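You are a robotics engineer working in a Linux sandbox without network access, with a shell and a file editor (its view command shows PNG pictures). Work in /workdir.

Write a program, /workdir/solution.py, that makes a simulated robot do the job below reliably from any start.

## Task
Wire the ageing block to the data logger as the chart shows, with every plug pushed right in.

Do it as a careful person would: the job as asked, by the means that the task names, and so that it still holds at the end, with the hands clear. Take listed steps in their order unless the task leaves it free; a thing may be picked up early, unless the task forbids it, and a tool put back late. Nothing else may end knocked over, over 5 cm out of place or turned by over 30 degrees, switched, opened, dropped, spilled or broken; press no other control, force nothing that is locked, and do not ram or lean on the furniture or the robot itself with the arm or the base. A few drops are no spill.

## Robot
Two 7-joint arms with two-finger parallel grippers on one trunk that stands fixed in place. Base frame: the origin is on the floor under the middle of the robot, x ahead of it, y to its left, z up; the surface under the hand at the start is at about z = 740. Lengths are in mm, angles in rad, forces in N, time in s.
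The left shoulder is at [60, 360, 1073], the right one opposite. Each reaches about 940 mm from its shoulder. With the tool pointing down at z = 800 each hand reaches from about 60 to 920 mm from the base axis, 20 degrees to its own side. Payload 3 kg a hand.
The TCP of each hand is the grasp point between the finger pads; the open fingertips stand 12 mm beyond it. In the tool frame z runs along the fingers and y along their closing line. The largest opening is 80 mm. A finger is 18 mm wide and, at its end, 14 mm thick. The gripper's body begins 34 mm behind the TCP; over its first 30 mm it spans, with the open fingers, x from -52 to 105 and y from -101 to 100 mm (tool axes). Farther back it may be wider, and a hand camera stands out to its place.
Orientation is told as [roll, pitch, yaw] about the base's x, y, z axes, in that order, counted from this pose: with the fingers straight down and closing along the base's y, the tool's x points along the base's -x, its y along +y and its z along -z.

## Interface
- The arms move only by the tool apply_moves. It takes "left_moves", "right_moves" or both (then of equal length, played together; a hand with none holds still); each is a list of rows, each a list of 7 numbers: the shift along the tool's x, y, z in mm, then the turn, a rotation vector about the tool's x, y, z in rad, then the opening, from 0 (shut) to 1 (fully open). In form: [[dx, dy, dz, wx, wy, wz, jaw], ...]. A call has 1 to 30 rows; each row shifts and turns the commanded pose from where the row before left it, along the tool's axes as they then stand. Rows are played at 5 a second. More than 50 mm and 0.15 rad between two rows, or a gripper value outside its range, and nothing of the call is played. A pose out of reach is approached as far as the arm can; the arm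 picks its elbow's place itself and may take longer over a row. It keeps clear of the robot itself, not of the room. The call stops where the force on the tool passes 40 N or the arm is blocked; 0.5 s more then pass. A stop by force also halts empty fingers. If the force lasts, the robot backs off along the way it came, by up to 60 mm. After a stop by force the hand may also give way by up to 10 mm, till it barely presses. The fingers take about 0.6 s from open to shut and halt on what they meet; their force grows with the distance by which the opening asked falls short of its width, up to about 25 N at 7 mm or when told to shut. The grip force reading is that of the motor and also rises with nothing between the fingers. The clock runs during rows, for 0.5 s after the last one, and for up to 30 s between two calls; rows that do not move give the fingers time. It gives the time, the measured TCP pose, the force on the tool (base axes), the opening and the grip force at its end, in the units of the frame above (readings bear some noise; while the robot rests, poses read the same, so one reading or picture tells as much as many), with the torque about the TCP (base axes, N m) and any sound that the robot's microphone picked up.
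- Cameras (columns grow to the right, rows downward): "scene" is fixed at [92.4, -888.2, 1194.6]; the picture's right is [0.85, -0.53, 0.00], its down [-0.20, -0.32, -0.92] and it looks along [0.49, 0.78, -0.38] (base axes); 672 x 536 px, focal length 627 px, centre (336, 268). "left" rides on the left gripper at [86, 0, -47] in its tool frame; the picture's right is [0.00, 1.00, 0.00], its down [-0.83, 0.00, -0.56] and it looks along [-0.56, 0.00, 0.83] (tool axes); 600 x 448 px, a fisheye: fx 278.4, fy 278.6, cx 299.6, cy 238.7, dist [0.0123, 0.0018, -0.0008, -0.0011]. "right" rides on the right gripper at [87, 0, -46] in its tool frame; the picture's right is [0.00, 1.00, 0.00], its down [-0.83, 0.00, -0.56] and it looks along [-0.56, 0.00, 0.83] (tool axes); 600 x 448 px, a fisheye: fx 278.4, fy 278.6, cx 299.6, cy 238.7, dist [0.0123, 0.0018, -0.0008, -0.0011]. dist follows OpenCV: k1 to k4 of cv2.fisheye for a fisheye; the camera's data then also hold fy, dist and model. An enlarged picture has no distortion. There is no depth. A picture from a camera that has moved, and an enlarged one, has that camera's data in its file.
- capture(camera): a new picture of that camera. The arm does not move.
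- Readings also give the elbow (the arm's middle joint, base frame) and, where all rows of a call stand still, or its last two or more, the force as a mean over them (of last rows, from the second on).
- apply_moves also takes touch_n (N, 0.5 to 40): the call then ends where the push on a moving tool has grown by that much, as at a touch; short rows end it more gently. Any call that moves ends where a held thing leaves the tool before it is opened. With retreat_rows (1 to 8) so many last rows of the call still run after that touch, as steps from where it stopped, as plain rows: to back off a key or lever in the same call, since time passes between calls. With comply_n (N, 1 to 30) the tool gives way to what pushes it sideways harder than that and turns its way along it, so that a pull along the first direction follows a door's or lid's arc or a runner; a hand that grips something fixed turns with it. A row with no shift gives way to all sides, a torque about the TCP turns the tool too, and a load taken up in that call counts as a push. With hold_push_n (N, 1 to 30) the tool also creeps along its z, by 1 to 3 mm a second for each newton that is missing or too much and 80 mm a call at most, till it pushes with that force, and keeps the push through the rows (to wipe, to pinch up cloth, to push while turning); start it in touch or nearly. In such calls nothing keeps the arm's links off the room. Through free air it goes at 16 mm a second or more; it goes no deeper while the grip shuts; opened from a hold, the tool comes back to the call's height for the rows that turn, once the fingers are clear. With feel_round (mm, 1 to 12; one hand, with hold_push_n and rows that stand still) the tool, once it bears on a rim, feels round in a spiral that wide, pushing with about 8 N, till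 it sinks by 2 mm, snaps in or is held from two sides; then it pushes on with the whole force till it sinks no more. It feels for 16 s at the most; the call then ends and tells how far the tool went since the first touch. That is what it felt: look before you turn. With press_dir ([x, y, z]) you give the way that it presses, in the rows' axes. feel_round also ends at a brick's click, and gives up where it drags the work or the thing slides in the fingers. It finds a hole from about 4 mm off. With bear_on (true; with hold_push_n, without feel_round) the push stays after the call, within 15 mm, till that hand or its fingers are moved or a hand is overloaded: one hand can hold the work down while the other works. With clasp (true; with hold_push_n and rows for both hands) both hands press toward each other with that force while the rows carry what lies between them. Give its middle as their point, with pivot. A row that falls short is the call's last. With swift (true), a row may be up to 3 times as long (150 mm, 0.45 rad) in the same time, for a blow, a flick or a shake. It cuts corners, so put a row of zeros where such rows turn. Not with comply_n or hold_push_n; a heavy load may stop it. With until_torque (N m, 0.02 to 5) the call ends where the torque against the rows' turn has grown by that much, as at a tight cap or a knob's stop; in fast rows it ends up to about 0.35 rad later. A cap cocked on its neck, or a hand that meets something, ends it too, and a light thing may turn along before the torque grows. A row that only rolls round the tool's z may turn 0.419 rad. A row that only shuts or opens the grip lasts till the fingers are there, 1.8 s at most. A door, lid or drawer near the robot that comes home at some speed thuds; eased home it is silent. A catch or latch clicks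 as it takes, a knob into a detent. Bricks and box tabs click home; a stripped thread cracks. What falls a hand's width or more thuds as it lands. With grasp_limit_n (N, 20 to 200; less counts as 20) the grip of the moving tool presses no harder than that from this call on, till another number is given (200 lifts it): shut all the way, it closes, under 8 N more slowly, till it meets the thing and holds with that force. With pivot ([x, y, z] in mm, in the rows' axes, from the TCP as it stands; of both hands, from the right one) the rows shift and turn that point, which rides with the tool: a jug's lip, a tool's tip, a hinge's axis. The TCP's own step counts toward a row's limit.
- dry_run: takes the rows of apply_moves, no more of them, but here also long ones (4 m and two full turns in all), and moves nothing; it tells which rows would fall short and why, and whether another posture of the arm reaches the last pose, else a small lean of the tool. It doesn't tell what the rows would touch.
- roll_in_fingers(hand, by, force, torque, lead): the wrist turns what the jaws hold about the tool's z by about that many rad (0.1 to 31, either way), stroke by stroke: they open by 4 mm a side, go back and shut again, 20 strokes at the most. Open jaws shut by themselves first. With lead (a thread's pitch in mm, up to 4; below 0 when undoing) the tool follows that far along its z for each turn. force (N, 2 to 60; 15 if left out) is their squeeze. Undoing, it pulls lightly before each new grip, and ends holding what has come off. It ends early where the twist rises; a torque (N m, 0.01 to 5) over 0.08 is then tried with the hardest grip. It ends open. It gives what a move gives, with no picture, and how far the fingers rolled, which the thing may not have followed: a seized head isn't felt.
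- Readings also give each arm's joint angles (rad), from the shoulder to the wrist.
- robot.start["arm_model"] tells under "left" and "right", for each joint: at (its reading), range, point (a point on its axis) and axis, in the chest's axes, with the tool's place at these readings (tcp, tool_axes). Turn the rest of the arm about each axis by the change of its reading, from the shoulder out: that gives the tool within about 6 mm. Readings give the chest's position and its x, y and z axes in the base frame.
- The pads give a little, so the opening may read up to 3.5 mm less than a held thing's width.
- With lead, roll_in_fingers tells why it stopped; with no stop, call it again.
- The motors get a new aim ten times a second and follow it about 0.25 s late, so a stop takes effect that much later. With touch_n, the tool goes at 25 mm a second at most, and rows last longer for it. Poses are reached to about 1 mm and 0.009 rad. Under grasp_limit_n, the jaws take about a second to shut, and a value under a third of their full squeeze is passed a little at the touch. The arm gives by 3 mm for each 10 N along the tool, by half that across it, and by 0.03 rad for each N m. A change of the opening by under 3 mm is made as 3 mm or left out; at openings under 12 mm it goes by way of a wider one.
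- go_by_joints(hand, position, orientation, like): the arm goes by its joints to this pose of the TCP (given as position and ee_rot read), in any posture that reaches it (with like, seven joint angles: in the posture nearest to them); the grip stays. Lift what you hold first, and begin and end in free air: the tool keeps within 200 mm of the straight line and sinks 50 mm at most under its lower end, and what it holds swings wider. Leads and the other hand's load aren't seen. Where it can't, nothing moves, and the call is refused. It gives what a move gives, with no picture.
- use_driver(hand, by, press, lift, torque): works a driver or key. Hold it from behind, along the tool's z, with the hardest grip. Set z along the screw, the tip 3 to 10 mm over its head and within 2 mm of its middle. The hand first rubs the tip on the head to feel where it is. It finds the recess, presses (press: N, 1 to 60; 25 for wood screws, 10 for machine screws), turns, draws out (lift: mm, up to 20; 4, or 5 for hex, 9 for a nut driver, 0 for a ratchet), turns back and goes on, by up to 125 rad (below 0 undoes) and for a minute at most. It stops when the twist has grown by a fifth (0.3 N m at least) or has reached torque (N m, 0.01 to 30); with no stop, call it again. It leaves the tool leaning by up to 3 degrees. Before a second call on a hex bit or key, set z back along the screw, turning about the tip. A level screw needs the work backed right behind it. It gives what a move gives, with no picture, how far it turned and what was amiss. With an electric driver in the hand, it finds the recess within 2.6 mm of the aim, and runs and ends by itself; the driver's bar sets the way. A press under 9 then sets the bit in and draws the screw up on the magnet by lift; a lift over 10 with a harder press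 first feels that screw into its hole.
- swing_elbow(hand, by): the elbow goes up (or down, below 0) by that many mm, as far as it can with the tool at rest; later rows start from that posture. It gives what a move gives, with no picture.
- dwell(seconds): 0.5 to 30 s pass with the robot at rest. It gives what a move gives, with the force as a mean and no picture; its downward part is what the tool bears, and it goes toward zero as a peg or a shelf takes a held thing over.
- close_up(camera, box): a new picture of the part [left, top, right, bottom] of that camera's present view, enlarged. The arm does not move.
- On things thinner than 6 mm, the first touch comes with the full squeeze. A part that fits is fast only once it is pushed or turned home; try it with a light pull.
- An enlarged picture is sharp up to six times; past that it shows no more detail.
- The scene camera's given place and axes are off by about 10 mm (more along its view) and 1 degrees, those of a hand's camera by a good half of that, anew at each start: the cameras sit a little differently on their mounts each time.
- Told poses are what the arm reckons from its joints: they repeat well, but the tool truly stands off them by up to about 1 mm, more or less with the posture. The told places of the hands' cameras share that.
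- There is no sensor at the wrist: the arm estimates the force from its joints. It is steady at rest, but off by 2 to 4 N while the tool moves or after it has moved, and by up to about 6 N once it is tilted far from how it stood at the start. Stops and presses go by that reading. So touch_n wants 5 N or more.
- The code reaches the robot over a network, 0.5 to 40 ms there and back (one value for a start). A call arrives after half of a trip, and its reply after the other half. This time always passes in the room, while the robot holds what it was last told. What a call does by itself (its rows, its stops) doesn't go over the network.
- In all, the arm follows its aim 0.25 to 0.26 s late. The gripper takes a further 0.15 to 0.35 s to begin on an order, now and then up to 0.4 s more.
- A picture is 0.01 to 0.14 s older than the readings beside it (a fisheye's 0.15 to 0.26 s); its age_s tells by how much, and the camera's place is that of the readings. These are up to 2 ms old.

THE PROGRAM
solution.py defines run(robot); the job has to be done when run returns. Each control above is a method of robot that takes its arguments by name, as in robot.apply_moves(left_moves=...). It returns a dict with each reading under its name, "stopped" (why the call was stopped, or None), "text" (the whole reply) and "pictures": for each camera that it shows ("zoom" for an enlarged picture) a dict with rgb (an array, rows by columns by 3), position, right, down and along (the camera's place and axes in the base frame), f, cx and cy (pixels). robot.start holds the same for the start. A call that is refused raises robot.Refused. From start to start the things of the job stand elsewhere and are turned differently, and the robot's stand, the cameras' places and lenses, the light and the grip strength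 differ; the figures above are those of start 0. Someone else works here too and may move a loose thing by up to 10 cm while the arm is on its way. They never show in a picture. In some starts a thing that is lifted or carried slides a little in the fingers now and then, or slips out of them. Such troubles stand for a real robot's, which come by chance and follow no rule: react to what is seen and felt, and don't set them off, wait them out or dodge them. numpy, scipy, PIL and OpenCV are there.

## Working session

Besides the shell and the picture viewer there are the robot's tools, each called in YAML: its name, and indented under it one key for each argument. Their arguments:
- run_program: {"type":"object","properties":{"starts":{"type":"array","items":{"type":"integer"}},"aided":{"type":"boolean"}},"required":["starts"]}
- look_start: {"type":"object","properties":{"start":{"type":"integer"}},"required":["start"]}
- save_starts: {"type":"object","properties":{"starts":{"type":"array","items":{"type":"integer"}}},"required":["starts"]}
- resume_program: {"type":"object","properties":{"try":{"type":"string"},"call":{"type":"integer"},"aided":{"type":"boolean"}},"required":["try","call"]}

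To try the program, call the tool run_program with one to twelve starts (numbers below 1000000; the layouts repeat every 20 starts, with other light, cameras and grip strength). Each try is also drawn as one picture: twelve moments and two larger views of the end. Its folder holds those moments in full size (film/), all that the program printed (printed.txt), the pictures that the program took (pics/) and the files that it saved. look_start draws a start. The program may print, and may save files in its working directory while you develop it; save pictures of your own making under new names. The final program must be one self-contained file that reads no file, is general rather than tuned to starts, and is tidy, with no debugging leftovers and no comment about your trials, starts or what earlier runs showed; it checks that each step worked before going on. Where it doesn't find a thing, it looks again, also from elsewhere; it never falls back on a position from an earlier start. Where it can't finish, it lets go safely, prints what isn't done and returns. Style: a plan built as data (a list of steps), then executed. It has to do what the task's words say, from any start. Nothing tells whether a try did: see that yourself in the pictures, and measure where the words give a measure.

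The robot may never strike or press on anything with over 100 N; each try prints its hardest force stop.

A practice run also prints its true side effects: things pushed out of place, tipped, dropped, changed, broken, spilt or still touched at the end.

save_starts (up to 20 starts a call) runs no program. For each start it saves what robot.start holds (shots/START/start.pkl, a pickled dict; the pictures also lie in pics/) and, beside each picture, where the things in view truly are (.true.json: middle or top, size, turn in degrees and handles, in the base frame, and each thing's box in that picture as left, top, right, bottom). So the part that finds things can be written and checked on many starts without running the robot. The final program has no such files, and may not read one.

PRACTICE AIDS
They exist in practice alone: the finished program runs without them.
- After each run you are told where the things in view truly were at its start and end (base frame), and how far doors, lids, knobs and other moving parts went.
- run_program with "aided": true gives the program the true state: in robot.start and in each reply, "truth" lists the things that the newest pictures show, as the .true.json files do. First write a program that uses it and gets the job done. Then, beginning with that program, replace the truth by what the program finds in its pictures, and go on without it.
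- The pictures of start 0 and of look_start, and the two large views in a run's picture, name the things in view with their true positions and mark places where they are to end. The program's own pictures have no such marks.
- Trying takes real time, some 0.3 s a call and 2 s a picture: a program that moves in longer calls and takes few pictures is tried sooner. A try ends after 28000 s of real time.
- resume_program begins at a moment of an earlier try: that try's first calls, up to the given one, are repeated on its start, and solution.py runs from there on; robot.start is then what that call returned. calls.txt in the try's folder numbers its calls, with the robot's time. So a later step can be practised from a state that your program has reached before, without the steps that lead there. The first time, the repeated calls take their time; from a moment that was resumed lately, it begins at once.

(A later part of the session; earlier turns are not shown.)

```bash
cd /workdir && cat e061.txt | head -60; cat chk.py; ls
```

```text
322: red 694 -106 785, red 652 173 785, yellow 658 133 785, yellow 698 -66 785, green 688 -186 785, green 665 94 785, blue 671 54 785, blue 685 -225 785, black 678 15 785, black 691 -146 785
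323: red 608 -93 785, red 623 189 785, yellow 610 -53 785, yellow 620 149 785, green 618 109 785, green 605 -173 785, blue 615 69 785, blue 603 -212 785, black 606 -132 785, black 612 30 785
329: red 669 167 785, red 693 -99 785, yellow 692 -59 785, yellow 672 127 785, green 695 -178 785, green 676 87 785, blue 695 -218 785, blue 679 47 785, black 694 -139 785, black 683 8 785
330: red 553 -142 785, red 573 132 785, yellow 570 92 785, yellow 555 -102 785, green 567 52 785, green 550 -222 785, blue 549 -261 785, blue 564 12 785, black 552 -182 785, black 562 -27 785
334: red 572 136 785, red 554 -156 785, yellow 553 -116 785, yellow 566 97 785, green 555 -236 785, green 561 57 785, blue 555 -276 785, blue 555 17 785, black 554 -196 785, black 550 -22 785
335: red 673 -181 785, red 673 108 785, yellow 682 69 785, yellow 668 -141 785, green 691 30 785, green 682 -260 785, blue 686 -300 785, blue 700 -9 785, black 709 -48 785, black 677 -220 785
337: red 727 286 785, red 721 9 785, yellow 737 46 785, yellow 728 246 785, green 690 -65 785, green 730 206 785, blue 674 -101 785, blue 732 166 785, black 706 -28 785, black 733 126 785
338: red 512 -117 785, red 476 167 785, yellow 478 127 785, yellow 504 -78 785, green 527 -196 785, green 480 87 785, blue 482 48 785, blue 535 -235 785, black 484 8 785, black 519 -157 785
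324: red 571 171 785, red 600 -101 785, yellow 599 -61 785, yellow 578 131 785, green 585 92 785, green 602 -181 785, blue 592 53 785, blue 602 -221 785, black 601 -141 785, black 598 13 785
327: red 656 235 785, red 656 -48 785, yellow 656 195 785, yellow 658 -8 785, green 652 -128 785, green 656 155 785, blue 655 115 785, blue 651 -168 785, black 654 -88 785, black 655 75 785
331: red 780 -123 785, red 675 138 785, yellow 687 100 785, yellow 775 -83 785, green 790 -202 785, green 697 62 785, blue 707 22 785, blue 795 -241 785, black 785 -162 785, black 718 -16 785
import json,re,sys,glob,numpy as np
def boxes(layout):
    out={}
    def walk(o):
        if isinstance(o,dict):
            if o.get('name') in('data logger','ageing block') and 'yaw' in o: out.setdefault(o['name'],(np.array(o['centre'][:2]),o['yaw']))
            for v in o.values(): walk(v)
        elif isinstance(o,list):
            for v in o: walk(v)
    for f in glob.glob(f'shots/{layout}/pics/*.true.json')+glob.glob(f'data/{layout}/truth.json'): walk(json.load(open(f)))
    return out
WANT={'ageing block':['red','yellow','green','blue','black'],'data logger':['yellow','red','black','green','blue']}
for line in open(sys.argv[1]):
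    if not line.strip(): continue
    start,rest=line.split(':',1); start=int(start)
    P=[(c,np.array([float(x),float(y)]),float(z)) for c,x,y,z in re.findall(r'(\w+) (-?\d+) (-?\d+) (\d+)',rest)]
    P.sort(key=lambda p:-p[1][1]); B=boxes(start%20); s=f'{start}: '
    for name,ps in(('ageing block',P[:5]),('data logger',P[5:])):
        ok=[p[0] for p in ps]==WANT[name] and all(p[2]==785 for p in ps)
        X=np.array([p[1] for p in ps]); m=X.mean(0); u=np.linalg.svd(X-m)[2][0]; u*=np.sign(u[1]); n=np.array([u[1],-u[0]])
        c=m+73*n; yaw=np.degrees(np.arctan2(n[1],n[0]))-90
        res=np.abs((X-m)@n).max()
        if name in B: s+=f'{name[:6]} order {ok} off-line {res:.1f} moved {np.linalg.norm(c-B[name][0]):.0f} {np.round(c-B[name][0])} turned {yaw-B[name][1]:.0f} | '
        else: s+=f'{name} order {ok} {res:.1f} no start | '
    print(s)
__pycache__
aid1.py
ba0.py
cam.py
chk.py
core.py
data
det.pkl
det2.pkl
dev_stub.py
devlib.py
devrun.py
dv.py
e058.txt
e061.txt
e1.py
ed.py
fake.py
good058.py
good061.py
hook_204.pkl
hook_207.pkl
hook_227.pkl
hook_228.pkl
hook_239.pkl
hook_331.pkl
lay.py
lays.py
lf
lg
lgn
lint.py
mont.py
obs.pkl
ov.py
ov2.py
p1.py
p2.py
p3.py
p4.py
p5.py
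pics
pm.py
prof.py
rec.py
replay.py
rp.py
runs
shots
sm
sm2
solution.py
src
src_058
src_061
src_old2
src_old3
src_old4
src_old5
src_old6
src_old7
src_old8
start0
t1.py
t10.py
t11.py
t12.py
t13.py
t14.py
t15.py
t16.py
t17.py
t18.py
t19.py
t2.py
t20.py
t21.py
t22.py
t23.py
t24.py
t25.py
t26.py
t27.py
t28.py
t29.py
t3.py
t30.py
t31.py
t32.py
t33.py
t34.py
t35.py
t36.py
t37.py
t38.py
t39.py
t4.py
t40.py
t41.py
t42.py
t43.py
t44.py
t45.py
t46.py
t47.py
t48.py
t49.py
t5.py
t50.py
t51.py
t52.py
t53.py
t54.py
t55.py
t56.py
t57.py
t58.py
t59.py
t6.py
t60.py
t61.py
t62.py
t63.py
t7.py
t8.py
t9.py
v
x0.npy
x1.py
x2.py
x3.py
zooms.pkl
```

```bash
cd /workdir && ls src && grep -n "def \|^class " core.py | sed -n 1,260p
```

```text
a_base.py
b_boxes.py
c_chart.py
d_leads.py
e_hand.py
f_bench.py
g_fetch.py
h_wiring.py
i_plan.py
32:class Trouble(Exception):
38:def ahead(heading):
42:def leftward(heading):
46:def bearing(vector):
50:def wrap(angle):
54:def at_height(point, height):
59:def body_axes(heading, pitch=0.0):
65:def tool_axes(yaw=0.0, lean=0.0, roll=0.0):
71:class Solid:
78:    def spanning(cls, origin, axes, low, high):
82:    def corners(self, margin=0.0):
86:def least_gap(ours, theirs):
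102:class View:
109:    def __init__(self, picture, tool=None, mount=np.zeros(7)):
120:    def remounted(self, mount):
123:    def project(self, points):
133:    def shows(self, points):
140:    def sample(self, points, image=None):
145:    def covered(self, solids):
155:    def miss(self, point, pixel):
161:def grid(middle, across, down, width, height, scale):
169:def grey(image):
173:def best_match(image, template):
185:def vertex(before, peak, after):
190:def spot(view, point, across, down, template, scale, reach):
198:def sweep(view, pattern, scale, planes, margins):
208:def shrunk(image, factor):
220:def socket_pattern(shades):
230:class Box:
240:    def socket(self, label):
243:    def seat(self, label, colour=None, gap=0.0):
248:    def centre(self):
251:    def placed(self, x, y, heading, height=TABLE + SOCKET_HEIGHT):
254:    def stroke_poses(self, hand, side, left, length):
268:    def pushed(self, side, left, length):
275:    def solids(self):
281:    def learn_face(self, view):
285:    def label_pattern(self, label):
290:    def marks(self):
299:def sightings(box, view, reach):
311:def mark_misses(box, view, seen):
316:def refine_box(box, view, reaches=(9.0, 4.0), least=4):
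324:        def misses(values):
334:def search_box(box, view):
355:def pad_corners(view, opening):
374:def hooked_finger(view, shade, opening):
390:def fit_mount(pad_view, pads, face_views, boxes):
395:    def unpack(values):
399:    def misses(values):
421:class Chart:
426:    def axes(self):
429:    def patch(self, view, left, down, width, height):
433:    def solids(self):
440:def find_chart(view, near):
459:def glyph(image):
472:def pair_off(likeness, names, least):
480:def read_chart(chart, view, boxes):
509:class Plug:
518:    def axes(self):
522:    def half(self):
525:    def lying(self, on_side=False):
530:    def point(self, forward):
533:    def solid(self):
538:def likeness(shades, colour):
551:def outline_contrast(view, image, centres, axes, half, step):
567:def fit_plug(view, image, guess, spread, stiffness=0.01):
588:def fit_lying(view, image, guess, spread, stiffness=0.01):
594:def looks_solid(view, image, plug):
605:def reshaped(mask, *steps):
613:def flat_grid(middle, width, scale):
617:def table_shade(view):
625:class TableMap:
628:    def __init__(self, view, shade, solids, reach):
643:    def at(self, layer, points):
649:    def plugs(self, colour):
668:    def is_near(self, plug):
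672:    def stands_alone(self, flat, plug):
680:    def shadows(self, points):
685:    def behind(self, solids):
693:    def taken_by(self, plug):
698:    def outside(self, layer, middle, heading, length, width):
703:    def tail(self, image, plug):
710:    def cord(self, plug):
732:    def under(self, course):
756:class Pose:
763:    def angles(self):
767:    def axes(self):
770:    def shifted(self, shift):
773:    def backed(self, distance):
776:    def at(self, height):
779:    def steps_to(self, goal, stride, turn=ROW_TURN):
786:    def solids(self, opening):
794:class Hand:
797:    def __init__(self, robot, name):
812:    def reading(self, name):
816:    def tool(self):
821:    def width(self):
825:    def pose(self):
831:    def home(self):
834:    def fitted(self, pose):
843:    def solids(self, pose, opening):
849:    def rows(self, poses):
857:    def path(self, stations, *strides):
861:    def manages(self, stations):
865:    def feel(self, *stations, stride=40.0, opening=None, settle=0, **options):
885:    def move(self, *stations, **options):
890:    def change_posture(self, joints, pose):
900:    def unwind(self):
905:    def unlock(self):
912:    def feel_for_hole(self, way):
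918:    def bear_down(self, force):
925:    def eased(self, way):
929:    def heard(self, sound):
932:    def set_opening(self, opening):
935:    def fingers(self):
940:    def look(self, box=None):
960:class Bench:
963:    def __init__(self, robot):
975:    def boxes(self):
979:    def clock(self):
982:    def box_of(self, socket):
985:    def seat(self, socket, colour=None, gap=0.0):
988:    def remember(self, box):
997:    def obstacles(self):
1002:    def clearance(self, poses, opening):
1006:    def route(self, hand, goal):
1016:    def other(self, hand):
1019:    def tip(self, hand, roll):
1037:    def untangle(self, hand):
1049:    def park(self, hand):
1059:    def travel(self, hand, goal, **options):
1064:    def manages(self, hand, first, *rest):
1069:    def look_from(self, hand, pose, box=None, **options):
1073:    def facing(self, box):
1079:    def find_boxes(self, hand, boxes):
1089:    def find_pads(self, hand):
1102:    def calibrate(self, name):
1126:    def study_chart(self):
1139:    def note_boxes(self, view, wanted):
1146:    def relocate(self, hand, box):
1150:    def overhead(self, hand, point, height):
1159:    def hand_for(self, point):
1162:    def map_round(self, point):
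1172:    def forecourt(self):
1176:    def lookouts(self):
1181:    def survey_leads(self):
1194:    def find_plugs(self, colour):
1223:class Grip:
1232:    def opening(self):
1236:    def squared(self):
1239:    def pose(self, plug, roll=0.0):
1244:    def on(self, plug):
1249:def nose_grips(hand):
1254:def carrying_grips(hand):
1261:def holds_plug(hand, on_side=False):
1266:def trailed(plug, length, start, end):
1268:    def following(point, leader, slack):
1280:class Fetcher(Bench):
1283:    def __init__(self, robot):
1290:    def fetch(self, colour, socket, placers):
1316:    def as_felt(self, plug):
1321:    def in_the_way(table, grip, plug):
1329:    def snagged(self, point):
1332:    def can_take(self, grip, plug, margin):
1338:    def can_bring(self, grip, plug, place):
1342:    def tethered(self, colour, point, slack=0.0):
1347:    def pick(self, grip, plug, litter):
1380:    def haul(self, start, end):
1391:    def carry(self, place):
1401:    def lay_down(hand, pose):
1409:    def put_down(self, spot):
1417:    def relay(self, table, plugs, taker):
1445:    def meeting(self, plug):
1450:    def at_meeting(self, grip, plug):
1455:    def aside(hand, pose):
1459:    def join(self, taker):
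1473:    def part(self, leaver):
1483:    def hand_over(self, taker):
1491:    def level(self):
1500:    def check_hold(self):
1507:    def pinches(self, table, course):
1521:    def awkwardness(self, table, free, spot, taker):
1528:    def can_pull_to(self, hand, end):
1532:    def pulls(self, table, plug, taker):
1537:        def rated(cost, hand, pinch, length, heading):
1553:    def rakes(self, table, plug, taker):
1571:    def draw_out(self, plugs, taker):
1584:    def reel_in(self, colour):
1602:    def reach_down(self, hand, opening, start, *stations):
1612:    def pull(self, hand, pinch, *stations):
1622:    def rake(self, hand, start, end):
1647:class Wirer(Fetcher):
1650:    def __init__(self, robot):
1655:    def unfinished(self):
1660:    def heed_sounds(self):
1667:    def connect(self, colour, socket):
1682:    def placers(self, socket):
1693:    def retake(self, socket):
1711:    def elbow_room(self, logger, sockets):
1717:    def make_room(self, socket):
1722:        def cost(logger):
1732:    def strayed(self, logger):
1737:    def restore_logger(self):
1744:    def strokes(self, cost):
1749:        def room(logger):
1764:    def stroke_for(self, hand, *stroke):
1771:    def nudge(self, cost):
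1789:    def holds(self, hand, socket):
1813:    def hold_logger(self, hand, socket):
1823:    def insert(self, socket):
1834:    def sight(self, hand, box):
1843:    def offer(self, socket, lean):
1855:    def press(self, socket, entered=False):
1879:    def may_give(self, socket):
1888:    def push_home(hand, way, depths):
1898:    def sticks(hand, way):
1904:    def let_go(hand, way):
1909:    def gaps(self, box, back, lean):
1926:    def inspect(self):
1942:    def recover(self):
1960:    def withdraw(self):
1979:def wiring_steps(bench):
1984:    def order(connection):
1994:def works(bench, step):
2004:def attempt(bench, step):
2015:def wire(bench):
2037:def run(robot):
```

```bash
cd /workdir && cat runs/061_start331/printed.txt | head -150
```

```text
chart: A-red-2 B-yellow-1 C-green-4 D-blue-5 E-black-3
connect yellow 1: the yellow plug did not go into socket 1
connect yellow 1: the yellow plug did not go into socket 1
connect yellow 1: the right arm stopped: stopped in row 15 (right hand): the force on the tool passed its limit at 40 N (the readings are from after the stop); the commanded pose is now the measured one
connect yellow 1: the right arm stopped: stopped in row 2 (right hand): the force on the tool passed its limit at 40 N (the readings are from after the stop); the commanded pose is now the measured one
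connect yellow 1: no yellow plug could be brought within reach
done: every plug snapped in and is seen in its socket
```

```bash
cd /workdir && sed -n 1645,2042p core.py
```

```text
class Wirer(Fetcher):
    """The skills that get a plug into its socket."""

    def __init__(self, robot):
        super().__init__(robot)
        self.proud = {}         # socket: how far its plug stands out
        self.logger_start = None    # where it stood when a hand first went to it

    def unfinished(self):
        """(colour, socket) for each plug that is not known to be right in."""
        return [(colour, socket) for colour, sockets in self.wiring.items() for socket in sockets
                if socket not in self.plugged or socket in self.proud]

    def heed_sounds(self):
        """A pull on a cord can draw a plug out; if one was heard, see which before more cords are laid over it."""
        if any(hand.popped for hand in self.hands.values()):
            for hand in self.hands.values():
                hand.popped = False
            self.inspect()

    def connect(self, colour, socket):
        if socket in self.proud:
            self.inspect()
        if (colour, socket) not in self.unfinished():
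            return
        self.make_room(socket)
        if socket in self.proud:
            self.retake(socket)
        else:
            self.fetch(colour, socket, self.placers(socket))
        self.insert(socket)
        self.goes, self.snags = 0, []
        if socket in self.proud:
            raise Trouble(f"the {colour} plug sticks short of home")

    def placers(self, socket):
        """The grips that reach a socket.  At the logger, the first leaves the other hand room to hold it."""
        if socket in self.block.sockets:
            first = self.hand_for(self.seat(socket).centre)
        else:
            first = self.hands["left" if self.logger.sockets.index(socket) < 3 else "right"]
        grips = [grip for grip in (Grip(first), Grip(self.other(first))) if grip.on(self.seat(socket, gap=-8))]
        if not grips:
            raise Trouble(f"neither hand reaches socket {socket}")
        return grips

    def retake(self, socket):
        """Take a new hold of a plug that stands proud, and push it on."""
        grip, colour = self.placers(socket)[0], self.plugged[socket]
        hand = grip.hand
        self.relocate(hand, self.box_of(socket))
        pose = grip.on(self.seat(socket, gap=self.proud[socket]))
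        if pose is None:
            raise Trouble(f"the hand no longer gets to socket {socket}")
        self.travel(hand, pose.at(CARRY_HEIGHT), opening=RELEASE_OPENING)
        hand.move(pose.shifted(25 * UP), stride=15)
        hand.move(pose, stride=5, touch_n=9)
        hand.set_opening(0)
        if not holds_plug(hand):
            raise Trouble(f"the fingers did not get hold of the plug at socket {socket}")
        del self.plugged[socket], self.proud[socket]
        self.held = grip, Plug(colour, self.forecourt, 0.0).lying()
        self.press(socket, entered=True)

    def elbow_room(self, logger, sockets):
        """For each socket, the gap between the other box and a hand that has pushed a plug home there."""
        boxes, grip = ((self.block, logger), (logger, self.block)), Grip(self.hands["left"])
        return np.array([least_gap(grip.pose(box.seat(socket)).solids(0)[:1], other.solids()[:1])
                         for socket in sockets for box, other in boxes if socket in box.sockets])

    def make_room(self, socket):
        """The hand is wider than a socket row's margin, so the other box must not stand too proud."""
        waiting = [socket] + [other for box in self.boxes for other in box.sockets if other not in self.plugged]
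        weights = np.r_[6.0, np.full(len(waiting) - 1, 1.0)]

        def cost(logger):
            lack = np.maximum([[8.0], [13.0]] - self.elbow_room(logger, waiting), 0)
            return [1.0, 0.5] @ lack @ weights + self.strayed(logger) ** 2 / 80

        for enough in np.linspace(6.0, LEAST_ROOM, 10):
            if self.elbow_room(self.logger, [socket])[0] > enough or not self.nudge(cost):
                break
        if self.elbow_room(self.logger, [socket])[0] < LEAST_ROOM:
            raise Trouble(f"there is no room for the hand at socket {socket}")

    def strayed(self, logger):
        """How far the logger is from its first place; a degree of turn counts as 2 mm."""
        start = self.logger_start or self.logger
        return np.linalg.norm([np.linalg.norm(logger.centre - start.centre), 2.0 * (logger.heading - start.heading)], 4)

    def restore_logger(self):
        for _ in range(6):
            if self.strayed(self.logger) < STRAY_LIMIT - 7 or not self.nudge(self.strayed):
                break
        if self.strayed(self.logger) > STRAY_LIMIT:
            raise Trouble("the logger is not back in its place")

    def strokes(self, cost):
        """(cost afterwards, hand, side, left, length) for the strokes that the logger could be given.

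        None of them takes it so near the block that the fingers no longer get in between, or far toward the chart.
        """
        def room(logger):
            return np.array([*(least_gap(logger.solids(), thing.solids()) for thing in (self.block, self.chart)),
                             self.logger_start.centre[0] - logger.centre[0]])

        for side, left in [*product((0, 180), range(-80, 81, 20)), *product((90, -90), range(-45, 46, 15))]:
            hand = next((hand for hand in (self.hands["right"], self.hands["left"])
                         if self.stroke_for(hand, side, left, 24)), None)
            logger = self.logger
            least = np.minimum(room(logger) - 1, [26.0 if side == 90 else 4.0, 4.0, -PUSH_LIMIT])
            for length in range(4, 100, 4) if hand else ():
                logger = logger.pushed(side, left, 4)
                if (room(logger) < least).any():
                    break
                yield cost(logger) + 0.05 * length, hand, side, left, length

    def stroke_for(self, hand, *stroke):
        """(start, end) of a stroke that this hand reaches and has room for; None if it can't make it."""
        for start, end in self.logger.stroke_poses(hand, *stroke):
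            if hand.fitted(start.at(SAFE_HEIGHT)) and hand.fitted(end) and self.clearance([start], 0) > 1:
                return start, end
        return None

    def nudge(self, cost):
        """Give the logger the stroke of the shut fingers that lowers `cost` most; tells whether any does."""
        self.relocate(self.hands["right"], self.logger)
        self.logger_start = self.logger_start or self.logger
        best = min(self.strokes(cost), key=lambda stroke: stroke[0], default=None)
        if best is None or best[0] > cost(self.logger) - 1:
            return False
        _, hand, side, left, length = best
        start, end = next(filter(None, (self.stroke_for(hand, side, left, min(length, most)) for most in (32, 24))))
        self.travel(hand, start.at(SAFE_HEIGHT), opening=0)
        hand.move(start, stride=10, touch_n=12)
        hand.feel(end, stride=4)
        hand.unlock()
        eased = replace(hand.pose, position=hand.tool[0] - 4 * ahead(self.logger.heading + side))
        hand.move(eased, eased.at(SAFE_HEIGHT), stride=20)
        self.relocate(hand, self.logger)
        return True

    def holds(self, hand, socket):
        """Routes to poses in which a hand's open fingers bear on the logger's lid beside the other hand, best first."""
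        logger, placer = self.logger, self.other(hand)
        forward, left = ahead(logger.heading), leftward(logger.heading)
        line = (logger.socket(socket) - logger.middle) @ left
        taken = placer.solids(Grip(placer).pose(logger.seat(socket, gap=5)), PLUG_WIDTH)
        obstacles = self.obstacles()
        choices = sorted(product(range(-80, 81, 20), (-48, -40, -30, -15, 0, 15, 30), (0, -25, 25), range(0, 360, 15)),
                         key=lambda hold: abs(hold[0] - line) + 1.5 * abs(hold[1]) + abs(hold[2]) / 5)
        for side, lean, depth, yaw in choices:
            tips = 47 * np.abs(leftward(yaw))
            pose = hand.fitted(Pose(at_height(logger.centre + depth * forward + side * left, BOX_HEIGHT + 14),
                                    logger.heading + yaw, lean))
            if pose is None or abs(depth) + tips[0] > 48 or abs(side) + tips[1] > 93:
                continue
            over = pose.shifted(35 * UP)
            route = [over.shifted(hand.side * 220 * left + 30 * UP), over, pose]
            if (hand.fitted(over) and least_gap(hand.solids(pose, FULL_OPENING), taken) > HAND_GAP
                    and least_gap(pose.solids(FULL_OPENING)[:4], obstacles) > 5
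                    and all(least_gap(hand.solids(step, FULL_OPENING), taken) > HAND_GAP
                            and least_gap(step.solids(FULL_OPENING), obstacles) > 5
                            for step in hand.path(route[:2], 40, 30))):
                yield route

    def hold_logger(self, hand, socket):
        """Press the logger down with one hand; returns that hand's way back, or None if it has no room."""
        for aside, over, pose in islice(self.holds(hand, socket), 12):
            if hand.manages([aside, over, pose]):
                hand.move(aside, over, pose.shifted(10 * UP), opening=FULL_OPENING)
                hand.feel(pose.shifted(-6 * UP), stride=3, touch_n=8)
                hand.bear_down(HOLD_FORCE)
                return [over, aside, hand.home]
        return None

    def insert(self, socket):
        for lean in LEANS:
            if not self.held:
                return
            if lean is None:
                self.level()
            else:
                self.offer(socket, lean)
        if self.held:
            raise Trouble(f"the {self.held[1].colour} plug did not go into socket {socket}")

    def sight(self, hand, box):
        """See exactly where a box is, past the plug in the hand."""
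        start = hand.pose
        for left, rise in ((0, 22), (45, 30), (-45, 30), (0, 0), (0, 55)):
            hand.move(start.shifted(left * leftward(box.heading) + rise * UP), stride=25, settle=2)
            if self.note_boxes(hand.look(), box):
                return
        raise Trouble(f"the {box.name} is not where it was")

    def offer(self, socket, lean):
        """Bring the held plug up to its socket and have one go at pushing it home."""
        grip, _ = self.held
        self.carry(self.seat(socket, gap=60))
        self.sight(grip.hand, self.box_of(socket))
        home, way = grip.on(self.seat(socket)), ahead(self.box_of(socket).heading)
        if home is None or self.elbow_room(self.logger, [socket])[0] < LEAST_ROOM - 1:
            raise Trouble(f"the hand no longer gets to socket {socket}")
        gate = replace(home, lean=home.lean + lean).shifted(-38 * way)
        grip.hand.move(gate.at(CARRY_HEIGHT), gate.shifted(15 * UP), gate, gate.shifted(16 * way), stride=10, settle=1)
        self.press(socket)

    def press(self, socket, entered=False):
        """Push the held plug home.  It is let go if it snaps in or sticks, and drawn back if it doesn't."""
        grip, plug = self.held
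        hand, helper, way = grip.hand, self.other(grip.hand), ahead(self.box_of(socket).heading)
        way_back = None
        if socket in self.logger.sockets:
            self.logger_start = self.logger_start or self.logger
            way_back = self.hold_logger(helper, socket)
        if not entered:
            hand.feel_for_hole(way)
            gap = (grip.pose(self.seat(socket)).position - hand.tool[0]) @ way
            entered = gap < 8 or gap < PIN_LENGTH and "sank" in (hand.reply["stopped"] or "")
        snapped = entered and self.push_home(hand, way, PUSHES if way_back or self.may_give(socket) else PUSHES[:1])
        if snapped or self.sticks(hand, way):
            self.plugged[socket], self.held = plug.colour, None
            if not snapped:
                self.proud[socket] = 2 * SEATED_GAP
            self.let_go(hand, way)
        else:
            hand.move(hand.pose.shifted(-16 * way), stride=8)
        if way_back:
            helper.move(*way_back)
            helper.unwind()

    def may_give(self, socket):
        """Whether the box may be pushed again; a logger that nobody holds slides away before a jammed plug."""
        if socket in self.block.sockets:
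            return True
        logger = self.logger.pushed(0, (self.logger.socket(socket) - self.logger.middle)[1], 7)
        return (self.elbow_room(logger, [socket])[0] > LEAST_ROOM
                and logger.centre[0] - self.logger_start.centre[0] < PUSH_LIMIT / 2)

    @staticmethod
    def push_home(hand, way, depths):
        """Short pushes from where the pins have entered, till the plug snaps in or something else gives way."""
        start = hand.pose
        for depth in depths:
            if (hand.heard("snap") or (hand.tool[0] - start.position) @ way > 9
                    or hand.feel(start.shifted(depth * way), stride=20, settle=1)):
                break
        return hand.heard("snap")

    @staticmethod
    def sticks(hand, way):
        """Whether the socket holds the plug against a short pull."""
        hand.move(hand.eased(way).shifted(-14 * way), stride=5, settle=2)
        return hand.reading("force") @ way > 10

    @staticmethod
    def let_go(hand, way):
        hand.move(hand.eased(way), settle=1)
        hand.set_opening(RELEASE_OPENING)
        hand.move(hand.pose.shifted(40 * UP - 8 * way), stride=12)

    def gaps(self, box, back, lean):
        """For the sockets of a box in which the right plug is seen: how far it stands out."""
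        hand = self.hand_for(box.middle)
        pose = Pose(at_height(box.middle - back * ahead(box.heading), 160), box.heading, lean)
        view = self.look_from(hand, pose, opening=FULL_OPENING)
        if not self.note_boxes(view, box):
            self.relocate(hand, box)
            return {}
        gaps = {}
        for socket in set(box.sockets) & set(self.plugged):
            seat = self.seat(socket, self.plugged[socket])
            plug, contrast = fit_plug(view, likeness(view.rgb / hand.shade, seat.colour),
                                      self.seat(socket, seat.colour, 4), (6, 0.5, 0.2, 1, 1))
            if contrast > 0.12:
                gaps[socket] = (seat.centre - plug.centre) @ seat.axes[:, 0]
        return gaps

    def inspect(self):
        """Look along both socket rows; a plug that is in doubt is looked at from elsewhere too."""
        for sockets in (self.block.sockets, self.logger.sockets):
            gaps = {socket: np.inf for socket in sockets if socket in self.plugged}
            for back, lean in ((70, 15), (40, 0), (100, 25)):
                if any(gap > SEATED_GAP for gap in gaps.values()):
                    for socket, gap in self.gaps(self.box_of(sockets[0]), back, lean).items():
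                        gaps[socket] = min(gaps[socket], gap)
            for socket, gap in gaps.items():
                self.proud.pop(socket, None)
                if gap == np.inf:
                    print(f"the {self.plugged.pop(socket)} plug is no longer in socket {socket}")
                elif gap > SEATED_GAP:
                    print(f"the plug in socket {socket} stands out by {gap:.0f} mm")
                    self.proud[socket] = gap

    def recover(self):
        """Put back whatever a hand still holds, bring both hands clear and see where the logger is."""
        holder = self.held and self.held[0].hand
        if holder and holder.width < PLUG_HEIGHT - 3:
            self.held = holder = None
        for hand in self.hands.values():
            hand.unlock()
            if hand is not holder:
                if hand.opening == 0 and hand.width > 1.0:
                    hand.set_opening(hand.width + 6)
                hand.feel(hand.pose.at(max(CHECK_HEIGHT, hand.pose.position[2] - TABLE)), stride=15)
                self.park(hand)
        if holder:
            holder.feel(replace(holder.pose.shifted(-20 * ahead(holder.pose.yaw)), roll=0.0), stride=10)
            self.put_down(self.held[1])
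        if self.wiring:
            self.relocate(self.hands["right"], self.logger)

    def withdraw(self):
        """Bring the hands clear; a plug that could not be put back is set down where it is."""
        if self.held:
            hand, self.held = self.held[0].hand, None
            hand.feel(hand.pose.at(GRIP_HEIGHT), stride=10, touch_n=7)
            hand.set_opening(hand.width + 9)
        for hand in self.hands.values():
            self.park(hand)


# ---------------------------------------------------------------- the plan

SURVEY = [("calibrate", "left"), ("calibrate", "right"), ("study_chart",), ("survey_leads",)]
CHECKS = [("restore_logger",), ("inspect",)]
REMEDIES = [("recover",), ("recover",), ("withdraw",)]
ROUNDS, TRIES = 4, 3
PATIENCE = 2400.0       # seconds after which no further plug is begun


def wiring_steps(bench):
    """The leads nearest the boxes go first, each to the nearer box first.

    A lead that lies crosswise goes first to the box behind its plugs, or its bend would swing off the table.
    """
    def order(connection):
        colour, socket = connection
        plug, *_ = bench.lying.get(colour) or [Plug(colour, bench.forecourt + [0, 999, 0], 0.0)]
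        way = bench.seat(socket).centre - plug.centre
        return (abs(plug.centre[1] - bench.forecourt[1]), colour,
                way @ ahead(plug.heading) if abs(plug.heading) > 50 else np.linalg.norm(way))

    return [("connect", *connection) for connection in sorted(bench.unfinished(), key=order)]


def works(bench, step):
    name, *arguments = step
    try:
        getattr(bench, name)(*arguments)
        return True
    except (Trouble, bench.refusal) as trouble:
        print(f"{' '.join(step)}: {trouble}")
        return False


def attempt(bench, step):
    """Carry out one step, tidying up after each failure; tells whether it worked."""
    for _ in range(TRIES):
        if works(bench, step):
            return True
        for remedy in REMEDIES:
            if works(bench, remedy):
                break
    return False


def wire(bench):
    """Go through the plan till every plug is seen to be in; returns what is left undone."""
    for step in SURVEY:
        if not attempt(bench, step):
            return [f"nothing is wired, as the step '{' '.join(step)}' failed"]
    plan = wiring_steps(bench)
    for _ in range(ROUNDS):
        failed = []
        while bench.clock < PATIENCE:
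            step = next((step for step in plan if step[1:] in bench.unfinished() and step not in failed), None)
            if step is None:
                break
            if not attempt(bench, step):
                failed.append(step)
            attempt(bench, ("heed_sounds",))
        undone = [f"the step '{step[0]}' failed" for step in CHECKS if not attempt(bench, step)]
        undone += [f"the {colour} plug is not right in socket {socket}" for colour, socket in bench.unfinished()]
        if not undone or bench.clock > PATIENCE:
            break
    return undone


def run(robot):
    bench = Wirer(robot)
    undone = wire(bench)
    if not attempt(bench, ("withdraw",)):
        undone.append("the hands are not clear")
    print("not done: " + "; ".join(undone) if undone else "done: every plug snapped in and is seen in its socket")
```

```bash
cd /workdir && sed -n 1,32p core.py; sed -n 1146,1222p core.py; sed -n 226,284p core.py; sed -n 783,793p core.py;  sed -n 841,848p core.py
```

```text
"""Wire the ageing block to the data logger as the wiring chart shows.

Lengths are in mm and angles in degrees unless a name says otherwise.  A heading
is a direction on the table: 0 is straight ahead of the robot, 90 to its left.
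"""
from collections import deque
from dataclasses import dataclass, replace
from itertools import islice, product

import cv2
import numpy as np
from scipy.optimize import least_squares
from scipy.spatial.transform import Rotation

TABLE = 740.0
UP = np.array([0.0, 0.0, 1.0])

# Each lead's colour as a share of the table top's red, green and blue.
COLOURS = {"red": (0.98, 0.31, 0.28), "yellow": (1.52, 1.18, 0.32), "green": (0.29, 0.68, 0.41),
           "blue": (0.34, 0.64, 1.13), "black": (0.26, 0.25, 0.26)}

BOX_WIDTH, BOX_DEPTH, BOX_HEIGHT = 210.0, 120.0, 100.0
SOCKET_HEIGHT, SOCKET_PITCH = 45.0, 40.0

PLUG_LENGTH, PLUG_WIDTH, PLUG_HEIGHT = 34.0, 22.0, 13.0
PIN_LENGTH, RELIEF_LENGTH = 15.0, 7.0

PAD_THICKNESS = 8.45
PAD_TIP_EDGE = np.array([8.5, 0.0, 11.5])  # the pads' edge that the camera sees, tool frame


class Trouble(Exception):
    def relocate(self, hand, box):
        if not self.note_boxes(self.look_from(hand, self.facing(box)), box):
            self.find_boxes(hand, [box])

    def overhead(self, hand, point, height):
        """A pose from which the hand's camera looks down on a point from `height`; None if there is none."""
        for back in (0.2, 0.45, 0.7, 1.0):
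            pose = Pose(np.zeros(3), 0.0, np.degrees(np.arctan(back)) - 26)
            pose = pose.shifted(at_height(point, height) - [back * height, 0, 0] - pose.axes @ [87, 0, -46])
            if hand.fitted(pose) and self.clearance([pose], FULL_OPENING) > 20 and self.manages(hand, pose):
                return pose
        return None

    def hand_for(self, point):
        return self.hands["left" if point[1] > 0 else "right"]

    def map_round(self, point):
        """A map of the table round a point; None if no camera gets there."""
        hand = self.hand_for(point)
        pose = self.overhead(hand, point, 300.0)
        if pose is None:
            return None
        view = self.look_from(hand, pose, opening=FULL_OPENING)
        return TableMap(view, hand.shade, self.obstacles() + hand.fingers(), 380)

    @property
    def forecourt(self):
        """The middle of the free table in front of the boxes."""
        return (self.block.middle + self.logger.middle) / 2 - [130, 0, 0]

    def lookouts(self):
        """Points to look down on, which between them cover the table."""
        return [self.forecourt + [forward, left, 0] for forward, left in (
            (100, 370), (100, -370), (0, 0), (300, 330), (300, -330), (-40, 200), (-40, -200), (100, 560), (100, -560))]

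    def survey_leads(self):
        """Look at both sides and the middle at least; from afar a plug may seem to point the other way."""
        best = {}
        for count, point in enumerate(self.lookouts(), 1):
            table = self.map_round(point)
            for colour in self.wiring if table else ():
                plugs = table.plugs(colour)
                merit = any(map(table.is_near, plugs)), len(plugs)
                if merit > best.get(colour, (False, 0)):
                    best[colour], self.lying[colour] = merit, plugs
            if count >= 3 and self.lying.keys() == self.wiring.keys():
                return

    def find_plugs(self, colour):
        """(map, plugs): a lead's loose plugs, seen from close above; there may be none."""
        points = [plug.centre for plug in self.lying.get(colour, ())] + self.lookouts()
        for _ in range(len(points) + 6):
            table = self.map_round(points.pop(0)) if points else None
            plugs = table.plugs(colour) if table else []
            near = [plug for plug in plugs if table.is_near(plug)]
            if near:
                self.lying[colour] = plugs
                return table, near
            points[:0] = [plug.centre for plug in plugs[:1]]
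        return None, []


# ---------------------------------------------------------------- getting hold of a plug

GRIP_HEIGHT = 16.2      # of the TCP over the face that a plug lies on
GRIP_OPENING, PINCH_OPENING, PASS_OPENING = 29.0, 16.0, 44.0
HOVER = 85.0
PULL_HEIGHT = 26.0      # pinching fingers pass over loose plugs
GRIP_LITTER = 16        # square mm; with less beside a plug, no cord comes between it and the fingers
PINCH_LITTER = 24       # square mm; among other cords a pinch misses, or hooks one of them
CARRY_HEIGHT = 125.0    # a held plug passes over the logger
CORD_SPAN = 400.0       # how far a plug may be taken from the other one's socket
MEETING_HEIGHT = 200.0
MEETING_REACH = 480.0   # the hands need this much room before the trunk to meet


@dataclass
    return cv2.GaussianBlur(shrunk(image, 0.25), (0, 0), 0.4 * FACE_SCALE)


@dataclass
class Box:
    """The ageing block or the logger; `middle` is its third socket, `heading` points into it."""
    name: str
    sockets: str
    shades: tuple
    clutter: float = 0.0            # height of the things on its lid
    middle: np.ndarray = None
    heading: float = 0.0
    face: np.ndarray = None         # how its sockets and labels look

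    def socket(self, label):
        return self.middle + (2 - self.sockets.index(label)) * SOCKET_PITCH * leftward(self.heading)

    def seat(self, label, colour=None, gap=0.0):
        """A plug on a socket's axis, its body `gap` from the face."""
        return Plug(colour, self.socket(label) - (PLUG_LENGTH / 2 + gap) * ahead(self.heading), self.heading)

    @property
    def centre(self):
        return self.middle + BOX_DEPTH / 2 * ahead(self.heading)

    def placed(self, x, y, heading, height=TABLE + SOCKET_HEIGHT):
        return replace(self, middle=np.array([x, y, height]), heading=heading)

    def stroke_poses(self, hand, side, left, length):
        """(start, end) for the ways to give a wall a stroke of the shut fingers, the smoothest first.

        The stroke goes `side` degrees to the left of the box's heading and passes `left` of its centre.
        """
        way, reach = self.heading + side, (BOX_WIDTH if side % 180 else BOX_DEPTH) / 2
        tips_first = 18, 77, (way, 30.0, 0.0), 0.2
        hooked = 18, 86, (self.heading, 12.0, 0.0), 0.0
        edgewise = 11.5, 94, (self.heading - 90 * hand.side, 0.0, 10.0 * hand.side), 0.0
        styles = {0: [tips_first], 90: [tips_first, edgewise], 180: [hooked], -90: [edgewise]}
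        for margin, height, angles, climb in styles[side]:
            start = Pose(at_height(self.centre + left * leftward(way) - (reach + margin) * ahead(way), height), *angles)
            yield start, start.shifted((length + 9) * ahead(way) + climb * length * UP)

    def pushed(self, side, left, length):
        """Where a short stroke leaves it."""
        turn = -length * left / (left ** 2 + (135.0 if side % 180 else 90.0) ** 2)
        centre = self.centre + (length + turn * left) * ahead(self.heading + side)
        heading = self.heading + np.degrees(turn)
        return self.placed(*(centre - BOX_DEPTH / 2 * ahead(heading))[:2], heading)

    def solids(self):
        """The casing, and the things on its lid, which stand back from its edges."""
        foot, axes, side = at_height(self.middle, 0), body_axes(self.heading), BOX_WIDTH / 2
        return [Solid.spanning(foot, axes, (0, -side, 0), (BOX_DEPTH, side, BOX_HEIGHT)),
                Solid.spanning(foot, axes, (30, 8 - side, 0), (BOX_DEPTH - 10, side - 8, BOX_HEIGHT + self.clutter))]

    def learn_face(self, view):
        self.face = grey(view.sample(grid(self.middle + FACE_RISE * UP, -leftward(self.heading), -UP,
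                                          5 * SOCKET_PITCH, 52, FACE_SCALE)))

        parts = np.arange(1, count + 1) / count
        return [Pose(self.position + way * part, *self.angles + turns * part) for part in parts]

    def solids(self, opening):
        """The room that the gripper takes up at this pose."""
        tips, knuckles = opening / 2 + 14, opening / 2 + 27
        parts = HAND_PARTS + [((-9, -tips, -5), (9, tips, 12)), ((-11, -knuckles, -37), (11, knuckles, -14))]
        axes = self.axes
        return [Solid.spanning(self.position, axes, low, high) for low, high in parts]


        return replace(pose, yaw=middle + turn) if 215 < span < ARM_SPAN and abs(turn) < WRIST_TURN else None

    def solids(self, pose, opening):
        """The room that the gripper and the forearm take up at a pose."""
        wrist = pose.position - WRIST_BACK * pose.axes[:, 2]
        return pose.solids(opening) + [Solid.spanning(wrist, body_axes(bearing(self.shoulder - wrist), 10),
                                                      (0, -75, -60), (350, 75, 70))]
```

```bash
cd /workdir && ls runs/061_start331 | head; sed -n 325,350p runs/061_start331/calls.txt | cut -c1-330; cat x3.py; sed -n 736,756p core.py
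```

```text
calls.txt
film
film.png
pics
printed.txt
solution.py
325 601.4 s apply_moves
326 603.4 s apply_moves
327 604.7 s apply_moves
328 608.5 s apply_moves
329 610.2 s apply_moves
330 613.7 s apply_moves
331 614.8 s apply_moves
332 614.9 s capture
333 618.5 s apply_moves
334 625.9 s apply_moves
335 626.9 s apply_moves
336 627.7 s apply_moves
337 629.5 s apply_moves
338 630.6 s apply_moves
339 632.4 s apply_moves
340 633.5 s apply_moves
341 633.5 s capture
342 637.1 s apply_moves
343 642.0 s apply_moves
344 643.6 s apply_moves
345 644.7 s apply_moves
346 647.3 s apply_moves
347 649.8 s apply_moves
348 654.1 s apply_moves
349 656.3 s apply_moves
350 658.2 s apply_moves
from devrun import *
def go(robot):
    n=startno(); r=Rec(robot); r.start=pickle.load(open('/workdir/shots/0/start.pkl','rb')); LIMIT[0]=400
    b=Wirer(r); S=pickle.load(open(f'/workdir/hook_{n}.pkl','rb'))
    for k in S:
        if k!='cams': setattr(b,k,S[k])
    o=r.dwell(seconds=0.5)
    for m,h in b.hands.items():
        h.reply=o; h.aim=h.tool; h.mount,h.shade=S['cams'][m]; h.yaw=h.fitted(h.pose).yaw if h.fitted(h.pose) else 0
    so=Hand.set_opening
    def sop(h,x):
        so(h,x); LL('  > width',h.name,x,h.width,h.reading('force'))
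    Hand.set_opening=sop
    try:
        if n==227:
            h=b.hands['right']; h.dipped=True; b.untangle(h); LL('hook',hooked_finger(h.look(),h.shade,h.width)); b.park(h)
        else:
            b.goes=0
            LL(attempt(b,('connect',*{239:('red','A'),228:('black','3')}[n])))
    except Halt: pass
    print(open('log.txt').read()[-3000:] if 0 else 'end')

# ---------------------------------------------------------------- the hands

FULL_OPENING = 80.0
ARM_SPAN = 700.0        # shoulder to wrist, a little short of stretched
WRIST_BACK = 207.0      # from the TCP
WRIST_MIDDLE, WRIST_TURN = 43.0, 142.0
ROW_TURN = 8.0
GIVE = 0.33             # mm for each newton
CORD_HEIGHT = 70.0      # cords arch up to about here
FELL_SHORT = "it fell short"
BEARING_DEPTH = 9.0     # the commanded pose lies about this far beyond a hand that bears on something
HOME_JOINTS = [-2.25, 1.37, 2.08, 2.7, -1.03, 1.6, 0.5]     # rad; from here the arm gets all over the bench

# The gripper as cuboids in the tool frame: palm, front box, camera and wrist.
HAND_PARTS = [((-21, -103, -118), (21, 103, -37)), ((-53, -18, -88), (-21, 18, -42)),
              ((21, -18, -90), (113, 18, -52)), ((-55, -55, -330), (55, 55, -118))]


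@dataclass
class Pose:
```

```bash
cd /workdir && cat t63.py; cat t62.py; sed -n 1625,1645p core.py; cat rec.py | head -70
```

```text
exec(open('t60.py').read().split("run='058_start239'")[0])
b=prep('061_start331',11,[('272_right','logger'),('377_right','logger')],'ABC24'); dump(b,331,{'yellow':[Plug('yellow',np.array([600,0,746.5]),-60.)]})
from t58 import *
for run,lo,hi in(('061_start331',100,960),('058_start231',100,600)):
    b=state(run,11); print(run,b.logger.centre,b.logger.heading,b.block.centre,b.block.heading)
    for f in sorted(glob.glob(f'runs/{run}/pics/*t.png')):
        name=os.path.basename(f)[:-4]
        if not lo<int(name.split('_')[0])<hi: continue
        v,h=picv(run,name); v=v.remounted(b.hands[h.name].mount); p,A=v.tool
        if not(120<p[2]-740<160 and abs((p-b.logger.middle)[1])<130 and A[0,2]>.25): continue
        x=refine_box(b.logger,v) or search_box(b.logger,v); k=refine_box(b.block,v)
        if x: b.remember(x); print(name,p,x.centre[:2],'%.1f'%x.heading,len(sightings(x,v,3)),b.elbow_room(x,'1'),k and (k.centre[:2],round(float(k.heading),1)))
        if hand.tool[0][2] < start.position[2] + 3:
            hand.feel(end, stride=15, touch_n=9)
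        hand.move(hand.pose.shifted(10 * ahead(start.yaw) + 5 * UP), hand.pose.shifted(HOVER * UP), stride=20)
        return True


# ---------------------------------------------------------------- plugging in

RELEASE_OPENING = 27.0
HOLD_FORCE = 28.0
PUSHES = (10.5, 13.0, 16.0)     # from where the pins have entered; the arm's give takes up a part
SEATED_GAP = 2.5        # a plug that is seen farther from the face is not right in
STRAY_LIMIT = 47.0      # how far from its place the logger may be left
PUSH_LIMIT = 32.0       # and how far it may be pushed away from the robot
LEAST_ROOM = 1.5        # between the palm and the other box
HAND_GAP = 15.0         # between the two arms

# A plug jams when it is over 2 degrees askew, and its cord tends to tip it nose up in the fingers.
# It is offered with each of these changes of lean, and squared up by the other hand at each None.
LEANS = [1.0, None, 1.0, -2.0, None, 1.0]

"""dev: robot proxy that logs and records"""
import pickle,numpy as np,os,time,builtins,sys,traceback
LOG=open('log.txt','a',buffering=1)
def L(*a): print(*a,file=LOG)
LIMIT=[1e9]
class Halt(Exception): pass
class Rec:
    def __init__(s,robot):
        s.t0=time.time(); s._r=robot; s.start=robot.start; s.Refused=robot.Refused; s.n=0; s.npic=0; s.truth=[]
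        s.f=open('rec.pkl','wb'); pickle.dump(('start',{},dict(robot.start)),s.f)
    def __getattr__(s,name):
        fn=getattr(s._r,name)
        def call(**k):
            if time.time()-s.t0>LIMIT[0]: raise Halt
            o=fn(**k); s.n+=1
            pickle.dump((name,k,o),s.f); s.f.flush()
            who=[f.name for f in traceback.extract_stack()[:-1] if f.filename.endswith('core.py') and f.name not in('move','feel','fly','look','run','look_from','travel')][-2:]
            if name=='apply_moves':
                h='left' if 'left_moves' in k else 'right'
                L(f'#{s.n}','/'.join(who),h[0],len(k[h+'_moves']),o[h+'_position'],np.degrees(o[h+'_ee_rot']).round().astype(int).tolist(),'F',o[h+'_force'],'w',o[h+'_gripper_width'],o['stopped'] or '',[l for l in o['text'].split('\n') if 'sound' in l or 'heard' in l or 'felt' in l or 'short' in l] or '')
            elif name=='dry_run': L(f'#{s.n}','dry',o['text'][:150])
            elif name=='go_by_joints': L(f'#{s.n}','/'.join(who),name,o[k['hand']+'_position'],o[k['hand']+'_joint angles'])
            else: L(f'#{s.n}','/'.join(who),name,k.get('camera',''))
            s.truth=o.get('truth',s.truth)
            return o
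        return call
def checkpoint(b,r,tag):
    for h in b.hands.values(): h.robot=None
    b.refusal=None
    rep={n:h.reply for n,h in b.hands.items()}
    pickle.dump((r.n,b),open(f'state_{tag}.pkl','wb'))
    for h in b.hands.values(): h.robot=r
    b.refusal=r.Refused
    L(f'== checkpoint {tag} call {r.n}')
def restore(r,tr,tag):
    r.n,b=pickle.load(open(f'/workdir/runs/{tr}/state_{tag}.pkl','rb'))
    for h in b.hands.values(): h.robot=r
    b.refusal=r.Refused
    return b
```

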